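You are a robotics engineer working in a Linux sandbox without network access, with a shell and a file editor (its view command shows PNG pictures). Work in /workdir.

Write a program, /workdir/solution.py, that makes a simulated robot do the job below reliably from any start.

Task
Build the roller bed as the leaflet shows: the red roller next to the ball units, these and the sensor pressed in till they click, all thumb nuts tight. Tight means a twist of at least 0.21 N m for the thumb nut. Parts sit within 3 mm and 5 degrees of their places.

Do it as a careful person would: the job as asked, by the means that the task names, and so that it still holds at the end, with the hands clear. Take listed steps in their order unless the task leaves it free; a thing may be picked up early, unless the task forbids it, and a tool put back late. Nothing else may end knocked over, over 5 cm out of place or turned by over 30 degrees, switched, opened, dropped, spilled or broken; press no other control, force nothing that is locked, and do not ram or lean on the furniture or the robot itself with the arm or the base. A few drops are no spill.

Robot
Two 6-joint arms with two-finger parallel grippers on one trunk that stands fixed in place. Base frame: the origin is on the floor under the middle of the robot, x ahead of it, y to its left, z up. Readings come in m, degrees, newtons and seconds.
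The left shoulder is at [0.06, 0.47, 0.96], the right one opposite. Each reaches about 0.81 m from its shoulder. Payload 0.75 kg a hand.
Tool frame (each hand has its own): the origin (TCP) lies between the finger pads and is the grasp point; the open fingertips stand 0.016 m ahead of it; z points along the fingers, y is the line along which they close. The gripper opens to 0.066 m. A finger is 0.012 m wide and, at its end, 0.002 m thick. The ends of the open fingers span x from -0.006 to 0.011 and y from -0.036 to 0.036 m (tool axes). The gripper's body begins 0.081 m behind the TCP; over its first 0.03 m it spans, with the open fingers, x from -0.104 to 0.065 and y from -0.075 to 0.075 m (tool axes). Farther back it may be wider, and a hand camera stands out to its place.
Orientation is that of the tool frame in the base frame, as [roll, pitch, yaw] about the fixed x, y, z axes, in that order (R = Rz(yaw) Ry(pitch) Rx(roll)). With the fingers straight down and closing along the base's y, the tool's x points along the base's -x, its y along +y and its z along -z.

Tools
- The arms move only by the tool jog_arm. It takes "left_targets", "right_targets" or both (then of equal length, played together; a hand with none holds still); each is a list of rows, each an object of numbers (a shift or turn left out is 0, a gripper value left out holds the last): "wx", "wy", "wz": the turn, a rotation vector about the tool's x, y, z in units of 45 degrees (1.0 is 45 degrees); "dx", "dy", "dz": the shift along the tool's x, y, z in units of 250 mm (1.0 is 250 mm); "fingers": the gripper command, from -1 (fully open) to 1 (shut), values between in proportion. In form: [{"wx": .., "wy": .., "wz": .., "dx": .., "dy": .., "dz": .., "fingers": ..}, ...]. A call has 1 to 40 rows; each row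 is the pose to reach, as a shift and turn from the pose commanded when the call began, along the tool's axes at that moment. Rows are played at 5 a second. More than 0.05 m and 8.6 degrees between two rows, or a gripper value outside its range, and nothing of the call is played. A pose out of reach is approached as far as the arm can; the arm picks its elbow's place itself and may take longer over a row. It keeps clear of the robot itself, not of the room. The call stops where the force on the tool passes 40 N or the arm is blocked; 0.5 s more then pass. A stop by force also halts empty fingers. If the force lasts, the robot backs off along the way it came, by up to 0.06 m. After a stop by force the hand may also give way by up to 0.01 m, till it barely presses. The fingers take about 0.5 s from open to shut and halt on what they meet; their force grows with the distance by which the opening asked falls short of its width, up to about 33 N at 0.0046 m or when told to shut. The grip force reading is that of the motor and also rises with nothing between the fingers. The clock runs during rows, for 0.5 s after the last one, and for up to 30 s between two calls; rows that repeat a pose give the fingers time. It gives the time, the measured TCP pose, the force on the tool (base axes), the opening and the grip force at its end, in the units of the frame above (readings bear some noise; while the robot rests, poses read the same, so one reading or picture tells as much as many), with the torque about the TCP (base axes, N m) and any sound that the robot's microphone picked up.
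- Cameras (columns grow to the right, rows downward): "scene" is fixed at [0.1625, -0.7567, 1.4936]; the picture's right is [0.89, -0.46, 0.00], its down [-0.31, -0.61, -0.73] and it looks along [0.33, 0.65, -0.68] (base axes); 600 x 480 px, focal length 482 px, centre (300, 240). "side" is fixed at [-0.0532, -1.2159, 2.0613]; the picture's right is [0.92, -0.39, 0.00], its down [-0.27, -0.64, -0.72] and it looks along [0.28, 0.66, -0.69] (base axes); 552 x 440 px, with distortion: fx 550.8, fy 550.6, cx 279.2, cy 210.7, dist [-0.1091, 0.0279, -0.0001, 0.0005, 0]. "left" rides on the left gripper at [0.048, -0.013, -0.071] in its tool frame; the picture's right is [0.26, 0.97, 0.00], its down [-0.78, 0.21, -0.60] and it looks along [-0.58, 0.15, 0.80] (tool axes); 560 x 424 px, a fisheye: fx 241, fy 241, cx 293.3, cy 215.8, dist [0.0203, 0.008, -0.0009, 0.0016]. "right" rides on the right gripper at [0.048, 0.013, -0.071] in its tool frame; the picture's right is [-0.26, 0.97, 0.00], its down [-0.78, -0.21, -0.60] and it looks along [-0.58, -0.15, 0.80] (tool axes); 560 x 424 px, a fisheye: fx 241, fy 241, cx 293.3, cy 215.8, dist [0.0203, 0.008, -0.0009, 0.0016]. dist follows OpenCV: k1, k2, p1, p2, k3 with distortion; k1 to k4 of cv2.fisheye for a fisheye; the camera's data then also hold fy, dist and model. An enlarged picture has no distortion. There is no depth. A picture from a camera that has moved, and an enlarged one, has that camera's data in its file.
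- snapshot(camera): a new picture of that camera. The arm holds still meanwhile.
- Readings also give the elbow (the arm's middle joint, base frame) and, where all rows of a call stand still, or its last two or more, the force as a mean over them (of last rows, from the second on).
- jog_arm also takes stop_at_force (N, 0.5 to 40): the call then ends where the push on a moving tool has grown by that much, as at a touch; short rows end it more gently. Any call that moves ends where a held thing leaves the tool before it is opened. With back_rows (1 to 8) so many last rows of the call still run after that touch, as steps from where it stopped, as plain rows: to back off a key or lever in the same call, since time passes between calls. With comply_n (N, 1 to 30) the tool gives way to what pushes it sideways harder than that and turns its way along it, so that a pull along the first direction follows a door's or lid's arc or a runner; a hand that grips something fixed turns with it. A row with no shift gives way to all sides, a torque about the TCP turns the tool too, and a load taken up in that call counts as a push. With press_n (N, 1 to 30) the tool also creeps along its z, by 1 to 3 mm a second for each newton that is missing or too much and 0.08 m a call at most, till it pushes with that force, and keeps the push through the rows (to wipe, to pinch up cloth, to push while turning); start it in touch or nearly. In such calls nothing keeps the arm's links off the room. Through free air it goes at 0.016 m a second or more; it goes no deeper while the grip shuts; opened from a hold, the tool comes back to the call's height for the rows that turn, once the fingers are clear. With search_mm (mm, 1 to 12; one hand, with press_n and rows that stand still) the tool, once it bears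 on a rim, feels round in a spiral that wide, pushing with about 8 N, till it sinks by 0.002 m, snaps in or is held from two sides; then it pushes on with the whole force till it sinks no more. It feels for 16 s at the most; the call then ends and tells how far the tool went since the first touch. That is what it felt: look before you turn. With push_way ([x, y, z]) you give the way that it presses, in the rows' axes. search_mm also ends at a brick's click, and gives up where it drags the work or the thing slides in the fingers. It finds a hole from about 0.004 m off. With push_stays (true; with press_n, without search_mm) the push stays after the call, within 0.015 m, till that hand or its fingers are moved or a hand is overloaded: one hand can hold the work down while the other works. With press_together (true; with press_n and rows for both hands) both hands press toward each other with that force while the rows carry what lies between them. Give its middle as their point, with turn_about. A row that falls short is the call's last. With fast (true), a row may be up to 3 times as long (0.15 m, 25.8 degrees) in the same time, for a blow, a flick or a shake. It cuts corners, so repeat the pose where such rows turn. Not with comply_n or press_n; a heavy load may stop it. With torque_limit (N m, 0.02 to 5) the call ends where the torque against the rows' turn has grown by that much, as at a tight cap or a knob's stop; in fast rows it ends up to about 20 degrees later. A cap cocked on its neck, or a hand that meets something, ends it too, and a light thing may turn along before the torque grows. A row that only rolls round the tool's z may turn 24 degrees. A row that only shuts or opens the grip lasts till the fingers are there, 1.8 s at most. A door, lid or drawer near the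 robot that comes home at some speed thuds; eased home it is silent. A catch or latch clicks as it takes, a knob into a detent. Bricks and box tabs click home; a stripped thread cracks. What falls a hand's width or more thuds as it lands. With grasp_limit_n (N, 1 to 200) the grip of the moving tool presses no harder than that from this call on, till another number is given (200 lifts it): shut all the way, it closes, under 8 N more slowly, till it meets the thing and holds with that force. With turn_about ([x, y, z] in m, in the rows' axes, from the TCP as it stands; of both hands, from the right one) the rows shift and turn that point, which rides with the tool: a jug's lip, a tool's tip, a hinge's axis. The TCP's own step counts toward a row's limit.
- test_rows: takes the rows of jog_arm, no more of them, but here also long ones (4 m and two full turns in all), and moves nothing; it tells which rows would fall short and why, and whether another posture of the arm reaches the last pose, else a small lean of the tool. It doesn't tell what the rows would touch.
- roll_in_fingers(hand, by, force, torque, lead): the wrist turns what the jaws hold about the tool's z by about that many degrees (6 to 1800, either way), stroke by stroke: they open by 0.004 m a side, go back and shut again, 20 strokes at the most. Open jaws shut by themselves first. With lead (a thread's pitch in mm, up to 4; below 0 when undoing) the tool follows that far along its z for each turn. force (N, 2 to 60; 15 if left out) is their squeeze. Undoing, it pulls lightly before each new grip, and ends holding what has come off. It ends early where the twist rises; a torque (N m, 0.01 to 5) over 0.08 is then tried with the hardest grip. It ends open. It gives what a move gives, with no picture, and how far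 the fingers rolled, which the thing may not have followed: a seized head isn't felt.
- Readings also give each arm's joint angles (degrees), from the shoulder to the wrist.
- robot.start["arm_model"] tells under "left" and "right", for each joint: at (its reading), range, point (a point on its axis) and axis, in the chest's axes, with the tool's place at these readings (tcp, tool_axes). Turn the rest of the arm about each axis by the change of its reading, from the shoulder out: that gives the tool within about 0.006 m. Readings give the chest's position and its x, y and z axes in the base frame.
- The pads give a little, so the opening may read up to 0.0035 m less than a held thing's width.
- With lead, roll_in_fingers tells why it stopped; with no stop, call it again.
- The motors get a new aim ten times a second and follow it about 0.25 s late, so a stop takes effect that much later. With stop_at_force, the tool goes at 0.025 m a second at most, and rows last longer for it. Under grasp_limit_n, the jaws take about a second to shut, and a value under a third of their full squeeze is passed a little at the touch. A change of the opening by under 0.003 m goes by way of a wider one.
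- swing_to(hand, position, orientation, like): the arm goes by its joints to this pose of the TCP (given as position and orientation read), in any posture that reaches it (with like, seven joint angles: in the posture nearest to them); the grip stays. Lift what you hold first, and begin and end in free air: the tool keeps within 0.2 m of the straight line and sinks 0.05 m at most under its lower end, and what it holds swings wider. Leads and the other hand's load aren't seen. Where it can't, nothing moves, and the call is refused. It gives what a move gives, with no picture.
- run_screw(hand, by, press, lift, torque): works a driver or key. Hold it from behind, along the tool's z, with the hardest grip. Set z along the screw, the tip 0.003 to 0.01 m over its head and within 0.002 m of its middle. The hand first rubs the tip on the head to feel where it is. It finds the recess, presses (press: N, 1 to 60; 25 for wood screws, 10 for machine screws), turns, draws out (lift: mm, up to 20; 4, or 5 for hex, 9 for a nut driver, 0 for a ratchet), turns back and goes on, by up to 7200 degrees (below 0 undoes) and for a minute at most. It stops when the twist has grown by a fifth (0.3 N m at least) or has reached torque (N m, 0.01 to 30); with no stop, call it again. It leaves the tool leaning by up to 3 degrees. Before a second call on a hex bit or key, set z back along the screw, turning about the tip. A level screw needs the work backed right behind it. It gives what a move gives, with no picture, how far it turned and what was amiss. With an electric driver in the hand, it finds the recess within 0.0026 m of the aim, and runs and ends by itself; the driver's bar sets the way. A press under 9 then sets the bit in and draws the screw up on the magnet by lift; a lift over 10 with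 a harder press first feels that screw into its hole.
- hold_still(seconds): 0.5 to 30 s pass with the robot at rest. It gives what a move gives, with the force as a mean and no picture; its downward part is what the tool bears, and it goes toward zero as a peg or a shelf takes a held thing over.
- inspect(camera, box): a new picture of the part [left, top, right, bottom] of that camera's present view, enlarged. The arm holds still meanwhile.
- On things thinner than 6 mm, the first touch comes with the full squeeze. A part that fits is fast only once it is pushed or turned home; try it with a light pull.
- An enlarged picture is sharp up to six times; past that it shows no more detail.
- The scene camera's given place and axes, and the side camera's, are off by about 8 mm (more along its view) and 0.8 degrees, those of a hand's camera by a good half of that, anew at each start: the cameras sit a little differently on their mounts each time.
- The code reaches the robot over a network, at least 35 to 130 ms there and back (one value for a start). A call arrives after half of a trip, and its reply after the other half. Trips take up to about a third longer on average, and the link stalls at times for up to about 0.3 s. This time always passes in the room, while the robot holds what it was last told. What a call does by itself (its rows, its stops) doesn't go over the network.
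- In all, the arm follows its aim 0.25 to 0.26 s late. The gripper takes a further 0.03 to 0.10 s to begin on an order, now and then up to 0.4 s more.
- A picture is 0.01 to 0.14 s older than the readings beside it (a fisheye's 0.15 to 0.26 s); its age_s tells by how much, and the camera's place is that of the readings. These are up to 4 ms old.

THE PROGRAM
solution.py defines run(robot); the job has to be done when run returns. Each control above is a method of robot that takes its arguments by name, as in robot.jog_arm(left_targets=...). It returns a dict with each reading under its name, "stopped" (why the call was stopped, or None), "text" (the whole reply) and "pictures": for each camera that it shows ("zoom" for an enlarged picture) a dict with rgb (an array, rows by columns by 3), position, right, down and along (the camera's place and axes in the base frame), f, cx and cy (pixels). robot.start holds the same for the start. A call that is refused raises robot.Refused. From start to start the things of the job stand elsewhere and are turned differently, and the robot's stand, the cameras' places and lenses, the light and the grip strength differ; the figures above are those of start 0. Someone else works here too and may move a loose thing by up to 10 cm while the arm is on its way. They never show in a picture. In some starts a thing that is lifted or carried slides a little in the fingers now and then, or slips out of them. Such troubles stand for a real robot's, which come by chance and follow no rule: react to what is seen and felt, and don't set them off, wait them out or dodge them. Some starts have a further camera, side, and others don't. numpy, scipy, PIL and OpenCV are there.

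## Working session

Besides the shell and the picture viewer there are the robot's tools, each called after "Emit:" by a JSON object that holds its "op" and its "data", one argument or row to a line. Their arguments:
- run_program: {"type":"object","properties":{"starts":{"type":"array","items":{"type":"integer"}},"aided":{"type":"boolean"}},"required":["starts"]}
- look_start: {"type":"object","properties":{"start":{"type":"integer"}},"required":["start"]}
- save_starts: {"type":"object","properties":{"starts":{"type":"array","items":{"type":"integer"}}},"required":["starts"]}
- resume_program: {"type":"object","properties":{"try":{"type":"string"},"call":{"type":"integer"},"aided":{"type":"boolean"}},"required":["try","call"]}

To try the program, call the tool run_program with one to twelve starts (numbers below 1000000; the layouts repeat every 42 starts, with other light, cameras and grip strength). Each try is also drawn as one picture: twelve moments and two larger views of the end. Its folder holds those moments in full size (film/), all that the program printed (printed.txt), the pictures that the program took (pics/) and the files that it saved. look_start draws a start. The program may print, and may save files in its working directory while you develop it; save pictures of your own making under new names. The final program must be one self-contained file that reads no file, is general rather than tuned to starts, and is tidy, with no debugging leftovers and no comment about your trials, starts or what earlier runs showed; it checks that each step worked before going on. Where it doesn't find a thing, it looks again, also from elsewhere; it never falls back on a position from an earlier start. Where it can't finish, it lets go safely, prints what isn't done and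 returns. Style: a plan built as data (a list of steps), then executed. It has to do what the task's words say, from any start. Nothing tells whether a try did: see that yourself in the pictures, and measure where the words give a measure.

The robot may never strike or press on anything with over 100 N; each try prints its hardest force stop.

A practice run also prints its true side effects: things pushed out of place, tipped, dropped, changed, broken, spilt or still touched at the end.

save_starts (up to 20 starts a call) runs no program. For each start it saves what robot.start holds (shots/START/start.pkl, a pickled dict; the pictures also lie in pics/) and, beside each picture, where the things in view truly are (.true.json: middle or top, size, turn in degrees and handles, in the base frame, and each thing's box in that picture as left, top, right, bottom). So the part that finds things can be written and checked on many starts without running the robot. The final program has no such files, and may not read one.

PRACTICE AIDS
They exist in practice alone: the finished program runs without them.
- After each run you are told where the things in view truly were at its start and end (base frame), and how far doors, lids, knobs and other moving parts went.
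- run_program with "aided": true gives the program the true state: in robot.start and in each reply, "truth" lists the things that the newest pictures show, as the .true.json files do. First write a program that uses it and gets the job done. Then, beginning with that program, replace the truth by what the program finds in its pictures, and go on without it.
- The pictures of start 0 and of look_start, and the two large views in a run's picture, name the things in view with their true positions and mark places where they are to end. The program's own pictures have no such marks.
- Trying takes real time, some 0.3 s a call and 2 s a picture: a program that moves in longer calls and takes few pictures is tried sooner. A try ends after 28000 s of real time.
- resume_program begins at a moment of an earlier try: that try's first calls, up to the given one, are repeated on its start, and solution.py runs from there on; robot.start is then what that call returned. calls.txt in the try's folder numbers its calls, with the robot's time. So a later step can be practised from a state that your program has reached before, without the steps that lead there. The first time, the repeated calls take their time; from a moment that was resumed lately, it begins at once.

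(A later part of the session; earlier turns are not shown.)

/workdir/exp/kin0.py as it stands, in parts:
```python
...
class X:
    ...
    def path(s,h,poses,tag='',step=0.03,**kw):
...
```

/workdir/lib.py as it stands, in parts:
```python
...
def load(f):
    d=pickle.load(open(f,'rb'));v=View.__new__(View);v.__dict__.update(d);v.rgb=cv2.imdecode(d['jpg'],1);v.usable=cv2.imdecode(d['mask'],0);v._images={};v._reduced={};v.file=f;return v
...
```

View /workdir/tmp/a.png

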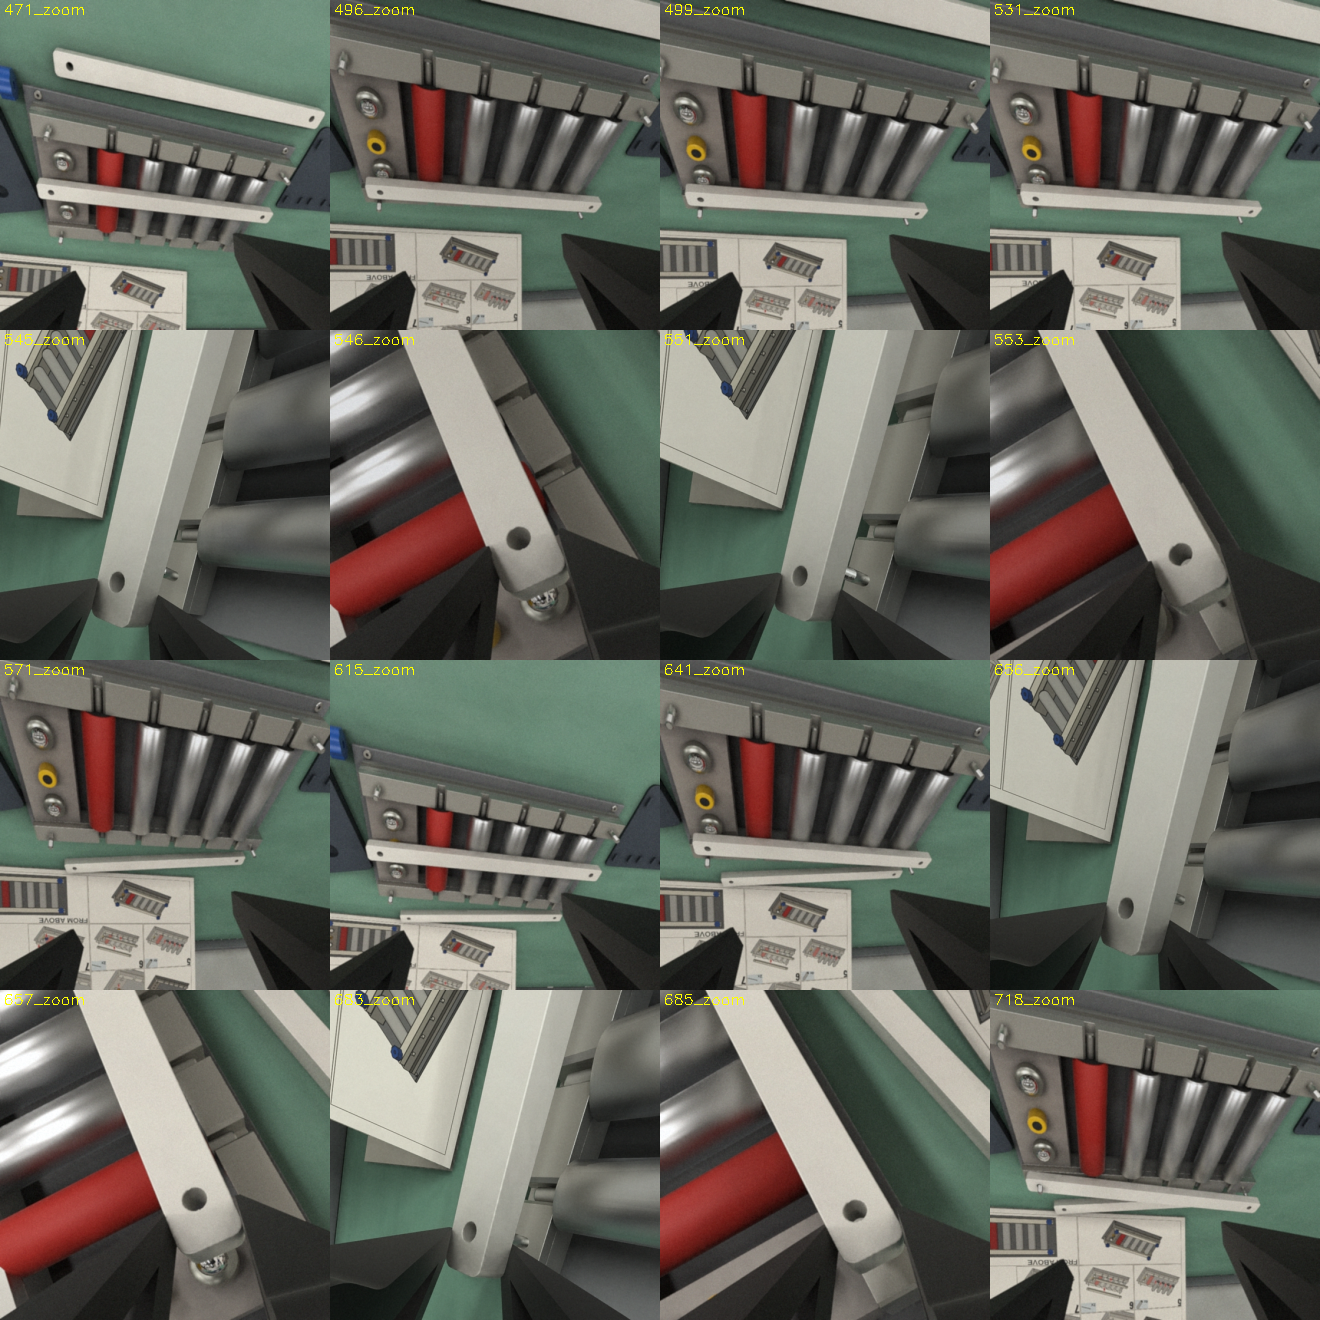

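```bash
cd /workdir && cat > cl.py <<'E'
"""cl.py run t0 t1: calls with picture numbers and camera places"""
import sys,glob,json,os
run,t0,t1=sys.argv[1],float(sys.argv[2]),float(sys.argv[3])
pics=sorted((f for f in glob.glob(f'runs/{run}/pics/*.json') if '/000_' not in f),key=lambda f:int(os.path.basename(f).split('_')[0]));o=[];n=0
for l in open(f'runs/{run}/calls.txt'):
    k,t,_,name=l.split()[:4];f=pics.pop(0) if name in('snapshot','inspect') else None
    if t0<float(t)<t1:
        if f: o.append((f'{n}j ' if n else '')+f'[{k}@{float(t):.0f} {os.path.basename(f)[:-8]} '+','.join('%d'%(100*v) for v in json.load(open(f))['position'])+']');n=0
        elif name=='jog_arm': n+=1
        else: o.append(f'{n}j SW');n=0
print(' '.join(o))
E
python3 cl.py 036_start77 880 1800
```

```text
24j [463@926 511_ri 34,-22,107] [464@926 512_z 34,-22,107] 1j [466@929 514_ri 49,-28,107] [467@930 515_z 49,-28,107] 1j [469@933 517_z 19,-12,110] [470@934 518_ri 19,-12,110] 2j [473@943 522_z 23,16,87] [474@943 523_z 23,-22,86] 13j [488@961 537_z 22,15,87] [489@962 538_z 23,-22,87] 3j [493@969 542_l 33,11,91] [494@969 543_z 33,11,91] [495@969 544_ri 34,-27,91] [496@969 545_z 34,-27,91] 17j [514@996 564_l 33,11,91] [515@997 565_z 33,11,91] [516@997 566_ri 34,-27,91] [517@997 567_z 34,-27,91] 19j [537@1034 587_l 33,11,91] [538@1034 588_z 33,11,91] [539@1034 589_ri 34,-26,90] [540@1035 590_z 34,-26,90] 19j [560@1071 611_l 33,11,91] [561@1072 612_z 33,11,91] [562@1072 613_ri 34,-26,90] [563@1072 614_z 34,-26,90] 19j [583@1109 635_l 33,11,90] [584@1109 636_z 33,11,90] [585@1110 637_ri 34,-26,90] [586@1110 638_z 34,-26,90] 19j [606@1146 658_l 33,11,90] [607@1147 659_z 33,11,90] [608@1147 660_ri 34,-26,90] [609@1147 661_z 34,-26,90] 19j [629@1184 682_l 33,11,90] [630@1184 683_z 33,11,90] [631@1184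 684_ri 34,-26,90] [632@1184 685_z 34,-26,90] 19j [652@1222 705_l 33,11,90] [653@1222 706_z 33,11,90] [654@1222 707_ri 34,-26,90] [655@1222 708_z 34,-26,90] 19j [675@1259 729_l 33,11,90] [676@1259 730_z 33,11,90] [677@1259 731_ri 34,-26,90] [678@1260 732_z 34,-26,90] 19j [698@1296 753_l 33,11,90] [699@1297 754_z 33,11,90] [700@1297 755_ri 34,-26,90] [701@1297 756_z 34,-26,90] 19j [721@1334 776_l 33,11,91] [722@1334 777_z 33,11,91] [723@1335 778_ri 34,-26,90] [724@1335 779_z 34,-26,90] 19j [744@1372 800_l 33,11,91] [745@1372 801_z 33,11,91] [746@1372 802_ri 35,-26,90] [747@1373 803_z 35,-26,90] 20j [768@1412 824_z 30,-15,115] [769@1412 825_ri 30,-15,115] 1j [771@1414 827_z 30,-15,115] [772@1415 828_ri 30,-15,115] 2j [775@1425 831_z 37,8,90] [776@1426 832_z 37,-27,91] 14j [791@1455 848_z 31,-15,115] [792@1455 849_ri 31,-15,115] 1j [794@1457 851_z 31,-15,115] [795@1458 852_ri 31,-15,115] 2j [798@1467 855_z 37,10,93] [799@1467 856_z 37,-29,92] 14j [814@1497 871_z 30,-15,115] [815@1497 872_ri 30,-15,115] 1j [817@1499 874_z 30,-15,116] [818@1499 875_ri 30,-15,116] 1j SW 2j [823@1513 880_z 30,-15,116] [824@1513 881_ri 30,-15,116] 2j [827@1523 885_z 37,10,92] [828@1523 886_z 37,-29,92] 14j [843@1551 901_z 30,-15,116] [844@1552 902_ri 30,-15,116] 1j [846@1554 904_z 30,-15,116] [847@1554 905_ri 30,-15,116] 2j [850@1564 908_z 37,10,92] [851@1564 909_z 37,-29,92] 14j [866@1592 924_z 30,-15,116] [867@1593 925_ri 30,-15,116] 1j [869@1595 927_z 30,-15,115] [870@1595 928_ri 30,-15,115] 2j [873@1604 932_z 37,10,92] [874@1604 933_z 37,-29,92] 14j [889@1633 948_z 31,-15,116] [890@1634 949_ri 31,-15,116] 1j [892@1636 951_z 31,-15,116] [893@1636 952_ri 31,-15,116] 2j [896@1645 955_z 37,10,92] [897@1646 956_z 37,-29,92] 14j [912@1674 971_z 30,-15,116] [913@1675 972_ri 30,-15,116] 1j [915@1677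 974_z 30,-15,116] [916@1677 975_ri 30,-15,116] 2j [919@1686 979_z 37,10,92] [920@1686 980_z 37,-29,92] 14j [935@1715 995_z 30,-15,116] [936@1715 996_ri 30,-15,116] 1j [938@1717 998_z 30,-15,115] [939@1718 999_ri 30,-15,115] 2j [942@1727 1002_z 37,11,92] [943@1728 1003_z 37,-29,92] 13j [957@1749 1017_z 36,10,92] [958@1749 1018_z 37,-29,93] 3j [962@1755 1022_l 33,11,91] [963@1756 1023_z 33,11,91] [964@1756 1024_ri 34,-28,90] [965@1756 1025_z 34,-28,90]
```

View /workdir/runs/036_start77/film.png

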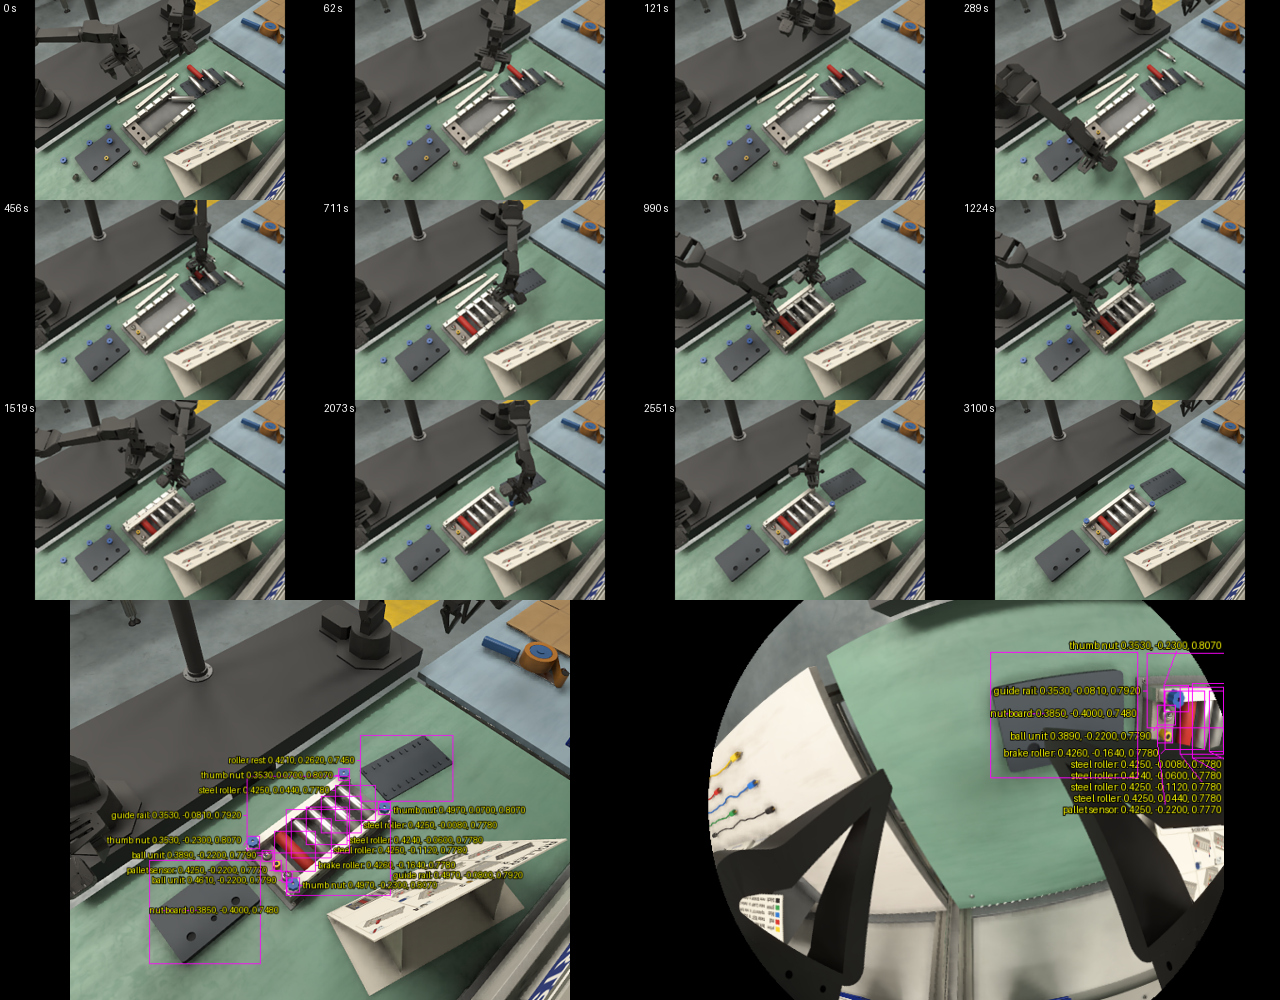

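```bash
cd /workdir && cmp solution.py tmp/final036.py && wc -l solution.py src/*.py && diff -r src tmp/src036 && echo same
```

```text
  2495 solution.py
   106 src/a_base.py
   334 src/b_vision.py
   317 src/c_arm.py
   202 src/d_shapes.py
    90 src/e_calib.py
   205 src/f_cell.py
   435 src/g_sight.py
   265 src/h_plan.py
   524 src/i_skills.py
    64 src/j_main.py
  5037 total
same
```

```bash
cd /workdir && cat src/c_arm.py
```

```text
# ---------------------------------------------------------------- arms

UPPER_ARM = np.array([0.05955, 0.0, 0.3])
FOREARM = 0.3
WRIST_TO_TCP = 0.1997
JOINT_LOW = np.array([-100, -100, 18, -170, 10, -173]) * DEG
JOINT_HIGH = np.array([170, 69.5, 170, 170, 123, 173]) * DEG
PLAY = np.array([0.14, 0.3, 0.42, 0.18, 0.25, 0.18]) * DEG   # how far friction keeps a joint behind its command
LOADED_PLAY = np.array([0.0, 0.07, 0.0, 0.0, 0.0, 0.0]) * DEG
SAG = np.array([0.0, 0.15, 0.14, 0.0, 0.0, 0.0]) * DEG       # droop for each N m of the arm's own weight
STIFFNESS = np.array([78.0, 255, 227, 50, 120, 10.4])        # N m per radian
FULL_OPENING = 0.066
ROW_TIME = 0.2
LAST_RESORT = 30                                             # added to the cost of a pose that leaves little leeway
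DOWN = rot_y(np.pi)
PAD = np.array([3.8, 0.0, 12.5]) * MM                        # where the fingertips pinch, in the tool frame


class Trouble(Exception):
    """A step did not work out."""


class Arm:
    """One arm. Its joint angles q are true ones: the readings plus the offsets found by calibration."""

    def __init__(self, robot, hand):
        self.robot, self.hand = robot, hand
        start = robot.start
        self.side = 1 if hand == "left" else -1
        self.signs = np.array([-self.side, 1, 1, -self.side, 1, -self.side])
        self.shoulder = np.round(np.add(start["chest position"], start["arm_model"][hand]["point"][1]), 3)
        self.offsets = np.zeros(6)
        self.drift = np.zeros(3)
        self.load, self.tip = 0.0, PAD
        self.heard_click = False
        self.take(start)
        self.lens = View(start["pictures"][hand])
        self.mount = self.given_mount = inv(self.forward(self.read)) @ self.lens.pose
        self.command, self.anchored = self.forward(self.read), False

    def chain(self, q):
        """The tool's pose, and a point on and the direction of each joint's axis."""
        waist = rot_z(q[0])
        fore = waist @ rot_y(q[1] + q[2])
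        wrist = fore @ rot_z(q[3]) @ rot_y(q[4])
        elbow = self.shoulder + waist @ rot_y(q[1]) @ UPPER_ARM
        centre = elbow + fore[:, 2] * FOREARM
        tool = pose(centre + wrist[:, 2] * WRIST_TO_TCP, wrist @ rot_z(q[5]))
        points = np.array([self.shoulder, self.shoulder, elbow, centre, centre, centre])
        return tool, points, np.array([UP, waist[:, 1], waist[:, 1], fore[:, 2], wrist[:, 1], wrist[:, 2]])

    def forward(self, q):
        return self.chain(q)[0]

    def jacobian(self, q, point=None):
        tool, points, axes = self.chain(q)
        return np.vstack([np.cross(axes, (tool[:3, 3] if point is None else point) - points).T, axes.T])

    def weight_torques(self, q):
        tool, points, axes = self.chain(q)
        torques = np.zeros(6)
        for mass, centre, n in ((0.8, 0.3 * points[1] + 0.7 * points[2], 2),
                                (0.75, 0.4 * points[2] + 0.6 * points[3], 3),
                                (0.75, apply(tool, (-0.012, 0, -0.11)), 6)):
            lever = centre - points[:n]
            torques[:n] += 9.81 * mass * (lever[:, 0] * axes[:n, 1] - lever[:, 1] * axes[:n, 0])
        return torques

    def solve_all(self, poses):
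        """The joint angles for each of many tool poses; not-a-number where one is out of reach."""
        x, y, z = (poses[:, :3, 3] - poses[:, :3, 2] * WRIST_TO_TCP - self.shoulder).T
        upper, crook = norm(UPPER_ARM), np.arctan2(UPPER_ARM[0], UPPER_ARM[2])
        cosine = np.clip((x * x + y * y + z * z - upper ** 2 - FOREARM ** 2) / (2 * upper * FOREARM), -1, 1)
        waist, bend = np.arctan2(y, x), np.arccos(cosine)
        lean = np.arctan2(np.hypot(x, y), z) - np.arctan2(FOREARM * np.sin(bend), upper + FOREARM * cosine)
        c, s, cf, sf = np.cos(waist), np.sin(waist), np.cos(lean + bend), np.sin(lean + bend)
        to_forearm = np.array([[c * cf, s * cf, -sf], [-s, c, 0 * c], [c * sf, s * sf, cf]]).transpose(2, 0, 1)
        M = to_forearm @ poses[:, :3, :3]
        q = np.column_stack([waist, lean - crook, bend + crook, np.arctan2(M[:, 1, 2], M[:, 0, 2]),
                             np.arccos(np.clip(M[:, 2, 2], -1, 1)), np.arctan2(M[:, 2, 1], -M[:, 2, 0])])
        q[np.any((q - self.offsets < JOINT_LOW) | (q - self.offsets > JOINT_HIGH), axis=1)] = np.nan
        return q

    def solve(self, T):
        q = self.solve_all(T[None])[0]
        return None if np.isnan(q[0]) else q

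    def strain(self, poses):
        """How awkward each pose is for the arm; infinite where too little leeway is left."""
        q = self.solve_all(poses) / DEG
        with np.errstate(invalid="ignore"):
            excess = np.column_stack([(q[:, 1] - 56.5) / 10.3, (50 - q[:, 2]) / 20, (q[:, 2] - 140) / 20,
                                      (np.abs(q[:, 3]) - 100) / 55, (45 - q[:, 4]) / 25, (q[:, 4] - 100) / 16,
                                      (np.abs(q[:, 5]) - 125) / 40])
            cost = (np.maximum(excess, 0) ** 2).sum(1) + np.abs(q[:, 3]) / 250 + np.abs(q[:, 5]) / 400
            return np.where(excess.max(1) < 1.15, cost + LAST_RESORT * (excess.max(1) > 1), np.inf)

    def take(self, reply):
        """Notes a reply's readings; the pose read sharpens the rounded joint angles."""
        def reading(name):
            return reply[f"{self.hand}_{name}"]
        rough = np.delete(reading("joint angles"), 2) * self.signs * DEG
        seen = pose(reading("position"), Rotation.from_euler("xyz", reading("orientation"), degrees=True).as_matrix())
        weights = np.repeat([6.0, 1.0], 3)
        A = np.vstack([self.jacobian(rough) * weights[:, None], np.eye(6)])
        gap = twist_between(self.forward(rough), seen) * weights
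        self.read = rough + np.linalg.lstsq(A, np.r_[gap, np.zeros(6)], rcond=None)[0]
        self.opening = reading("opening")
        self.force = np.array(reply.get(f"{self.hand}_mean force", reading("wrist_force")), float)  # dev
        self.torque = np.array(reading("torque"), float)  # dev
        self.reply = reply
        self.heard_click |= "snap" in reply["text"]

    @property
    def q(self):
        return self.read + self.offsets

    @property
    def tool(self):
        return self.forward(self.q)

    def aim(self, q, push=None):
        """The command under which the joints rest at q free of friction, pushing with a wrench at the TCP."""
        wrench = np.r_[0, 0, self.load, 0, 0, 0] + (0 if push is None else push)
        return q - self.offsets - SAG * self.weight_torques(q) + self.jacobian(q).T @ wrench / STIFFNESS

    def force_for(self, shift):
        """The force that it takes to hold the TCP back by that shift."""
        lever = self.jacobian(self.q)[:3]
        return norm(np.linalg.solve(lever / STIFFNESS @ lever.T, shift))

    def joints_for(self, T):
        """The joint angles for a pose; if it lies just out of reach, the tool is leant a little about its tip."""
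        outward = unit(np.cross(T[:3, 2], level(T[:3, 3] - self.shoulder) - 0.5 * UP))
        for lean in np.arange(0, 6.1, 0.5) * DEG:
            q = self.solve(turned_about(T, apply(T, self.tip), rot(outward * lean)))
            if q is not None:
                return q
        dbg("unreachable", T[:3, 3], T[:3, 2], self.q / DEG)
        raise Trouble(f"a pose is out of the {self.hand} arm's reach")

    def along(self, path, opening=None, push=None, rest=1):
        """Commands that lead the joints along a path, ahead of their friction, and leave them relaxed."""
        commands, last, lead = [], self.q, np.zeros(6)
        for q in path:
            lead = np.clip(lead + (q - last) / (0.06 * DEG), -1, 1)
            commands.append((self.aim(q, push) + lead * (PLAY + LOADED_PLAY * abs(self.weight_torques(q))), opening))
            last = q
        return commands + [commands[-1]] * rest + [(self.aim(last, push), opening)] * (rest > 0)

    def line(self, T, steps, begin=None):
        """Joint angles along the straight way to a pose."""
        begin = self.tool if begin is None else begin
        way = twist_between(begin, T)
        return [self.joints_for(nudged(begin, way * k / steps)) for k in range(1, steps + 1)]

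    def steps_to(self, T, speed):
        way = twist_between(self.tool, T)
        return int(max(norm(way[:3]) / (speed * ROW_TIME), norm(way[3:]) / (7 * DEG))) + 1

    def miss(self, T):
        """How far the tip, the point of the hand or its load that matters, is from where this pose puts it."""
        return apply(T, self.tip) - apply(self.tool, self.tip)

    def anchor(self):
        """Makes the commanded pose known again after a stop. The hand has to be in free air."""
        if not self.anchored:
            self.swing(self.aim(self.q))

    def swing(self, joints):
        T = self.forward(joints)
        self.take(self.robot.swing_to(
            hand=self.hand, position=T[:3, 3].tolist(), like=np.insert(joints * self.signs / DEG, 2, 0).tolist(),
            orientation=Rotation.from_matrix(T[:3, :3]).as_euler("xyz", degrees=True).tolist()))
        self.anchored, self.drift = not self.reply["stopped"], np.zeros(3)
        self.command = T if self.anchored else self.forward(self.read)

    def look(self, at=None, radius=0.05):
        """A picture of the hand camera; with at, an enlarged one of that radius round that point."""
        camera = self.tool @ self.mount
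        if at is None:
            picture = self.robot.snapshot(camera=self.hand)["pictures"][self.hand]
        else:
            self.lens.pose = camera
            half = np.clip(self.lens.focal[0] * np.arctan2(radius, norm(at - camera[:3, 3])), 45, 150)
            size = np.array(self.lens.usable.shape[::-1])
            middle = np.clip(self.lens.project(at), half, size - half)
            box = [int(v) for v in np.r_[middle - half, middle + half]]
            picture = self.robot.inspect(camera=self.hand, box=box)["pictures"]["zoom"]
        view = View(picture)
        view.pose, view.read = camera, self.read
        for piece in finger_pieces(self.opening, 1.0):
            view.blank(apply(self.tool, piece))
        return view


def play(commands, **options):
    """Plays lists of (joint command, opening), one for each arm, as rows. Returns why it was stopped."""
    arms = list(commands)
    most = (25.5 if options.get("fast") else 8.55) * DEG
    rows, last = [], [arm.command for arm in arms]
    for stage in zip(*commands.values()):
        goals = [shifted(arm.forward(joints), arm.drift) for arm, (joints, _) in zip(arms, stage)]
        ways = [twist_between(a, b) for a, b in zip(last, goals)]
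        n = int(max(max(norm(way[:3]) / 0.048, norm(way[3:]) / (0.96 * most)) for way in ways)) + 1
        rows += [[(nudged(a, way * k / n), opening) for a, way, (_, opening) in zip(last, ways, stage)]
                 for k in range(1, n + 1)]
        last = goals
    while rows:
        moves = np.array([[twist_between(np.eye(4), inv(arm.command) @ goal) for arm, (goal, _) in zip(arms, row)]
                          for row in rows[:40]])
        jumps = np.linalg.norm(np.diff(moves[:, :, 3:], axis=0), axis=2).max(1, initial=0) > most
        count = 1 + int(np.argmax(np.r_[jumps, True]))
        targets = {f"{arm.hand}_targets": [as_row(moves[k, i], rows[k][i][1]) for k in range(count)]
                   for i, arm in enumerate(arms)}
        reply = arms[0].robot.jog_arm(**targets, **options)
        for arm, (goal, _) in zip(arms, rows[count - 1]):
            arm.take(reply)
            arm.command = goal
            if reply["stopped"]:
                arm.command, arm.drift, arm.anchored = arm.forward(arm.read), np.zeros(3), False
        if reply["stopped"]:
            return reply["stopped"]
        rows = rows[count:]
    return None


def as_row(move, opening):
    row = dict(zip(("dx", "dy", "dz", "wx", "wy", "wz"), np.r_[move[:3] / 0.25, move[3:] / (45 * DEG)].tolist()))
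    if opening is not None:
        row["fingers"] = float(np.clip(1 - 2 * opening / FULL_OPENING, -1, 1))
    return row


def move(commands, **options):
    stopped = play(commands, **options)
    if stopped:
        raise Trouble(stopped)


def glide(goals, speed=0.05, opening=None, push=None, rest=2):
    """Moves each tool straight to its goal."""
    steps = max(arm.steps_to(T, speed) for arm, T in goals.items())
    move({arm: arm.along(arm.line(T, steps), opening, push, rest) for arm, T in goals.items()})


def rub(goals, push, phase):
    """Slides each tool to and fro through its goal under a push, so that what it holds drops in where it fits."""
    a = np.linspace(0, np.pi, 36)[1:]
    petals = 2.8 * MM * np.sin(5 * a)[:, None] * np.c_[np.cos(a + phase), np.sin(a + phase), 0 * a]
    glide(goals, 0.012, push=push, rest=1)
    move({arm: arm.along([arm.joints_for(shifted(T, by / max(1, arm.force_for(by) / 10))) for by in petals], push=push)
          for arm, T in goals.items()})


def set_fingers(arms, opening, rows=3, **options):
    move({arm: [(arm.aim(arm.q), opening)] * rows for arm in arms}, **options)


def settle(goals, across=0.6 * MM, upward=1.5 * MM, tries=6):
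    """Corrects arms in free air till each tip is read that near its goal; later tries ask for less."""
    for k in range(tries):
        commands, leeway = {}, max(1, k / 5)
        for arm, T in goals.items():
            miss = arm.miss(T)
            if norm(miss[:2]) > leeway * across or abs(miss[2]) > upward:
                arm.drift = np.clip(arm.drift + 0.3 * miss, -4 * MM, 4 * MM)
                commands[arm] = arm.along([arm.joints_for(T)], rest=2)
        if not commands:
            break
        move(commands)


def hull_points(corners, n=6):
    """Points on all lines between the corners of a convex body, in metres."""
    corners = np.array(corners, float) * MM
    i, j = np.triu_indices(len(corners), 1)
    return (corners[i] + (corners[j] - corners[i]) * np.linspace(0, 1, n)[:, None, None]).reshape(-1, 3)


# A finger's sections from the tip back, in mm of the tool frame: z, x from and to, y beyond half the opening.
FINGER = [(16, -1.1, 8.7, 0.1, 1.9), (-5, -8.7, 13, 2.2, 10.8), (-25, -16, 17, 4.2, 19.7),
          (-42, -22.3, 21, 6, 24), (-50, -26, 28, 6.5, 25), (-60, -26, 28, 6.5, 25), (-81, -22, 18, 7, 26)]


def finger_pieces(opening, grow=0.0):
    return [hull_points([(x, side * (opening / MM / 2 + y), z + grow) for z, x0, x1, y0, y1 in pair
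                         for x in (x0 - grow, x1 + grow) for y in (y0 - grow, y1 + grow)], 4)
            for side in (-1, 1) for pair in zip(FINGER, FINGER[1:])]


def finger_outline(opening):
    shape = Shape(2)
    for side in (-1, 1):
        inner = [(x0, side * (opening / MM / 2 + y0), z) for z, x0, _, y0, _ in FINGER[:4]]
        outer = [(x1, side * (opening / MM / 2 + y1), z) for z, _, x1, _, y1 in FINGER[:3]]
        shape.lines((outer[0][0], *inner[0][1:]), *inner)
        shape.lines(*outer)
    return shape


@functools.lru_cache(maxsize=None)
def hand_points(opening_mm):
    """Points on the hand in the tool frame, and the berth that each is given."""
    table = np.array(FINGER[::-1])
    fingers = []
    for z in np.r_[16:-14:-3, -14:-82:-8]:
        x0, x1, y0, y1 = (np.interp(z, table[:, 0], table[:, k]) for k in range(1, 5))
        fingers += [(x, side * (opening_mm / 2 + y), z) for x in np.linspace(x0, x1, 3 if z > 5 else 5)
                    for y in (y0, y1) for side in (-1, 1)]
    body = np.vstack([box_points((-30, 25), (-75, 75), (-110, -81), 20), box_points((40, 65), (-27, 27), (-92, -66)),
                      box_points((-115, 20), (-22, 22), (-150, -100), 25),
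                      box_points((-35, 35), (-35, 35), (-235, -150), 40)])
    fingers = np.array(fingers) * MM
    return np.vstack([fingers, body]), np.r_[0.03 * (0.016 - fingers[:, 2]), np.full(len(body), 3 * MM)]
```

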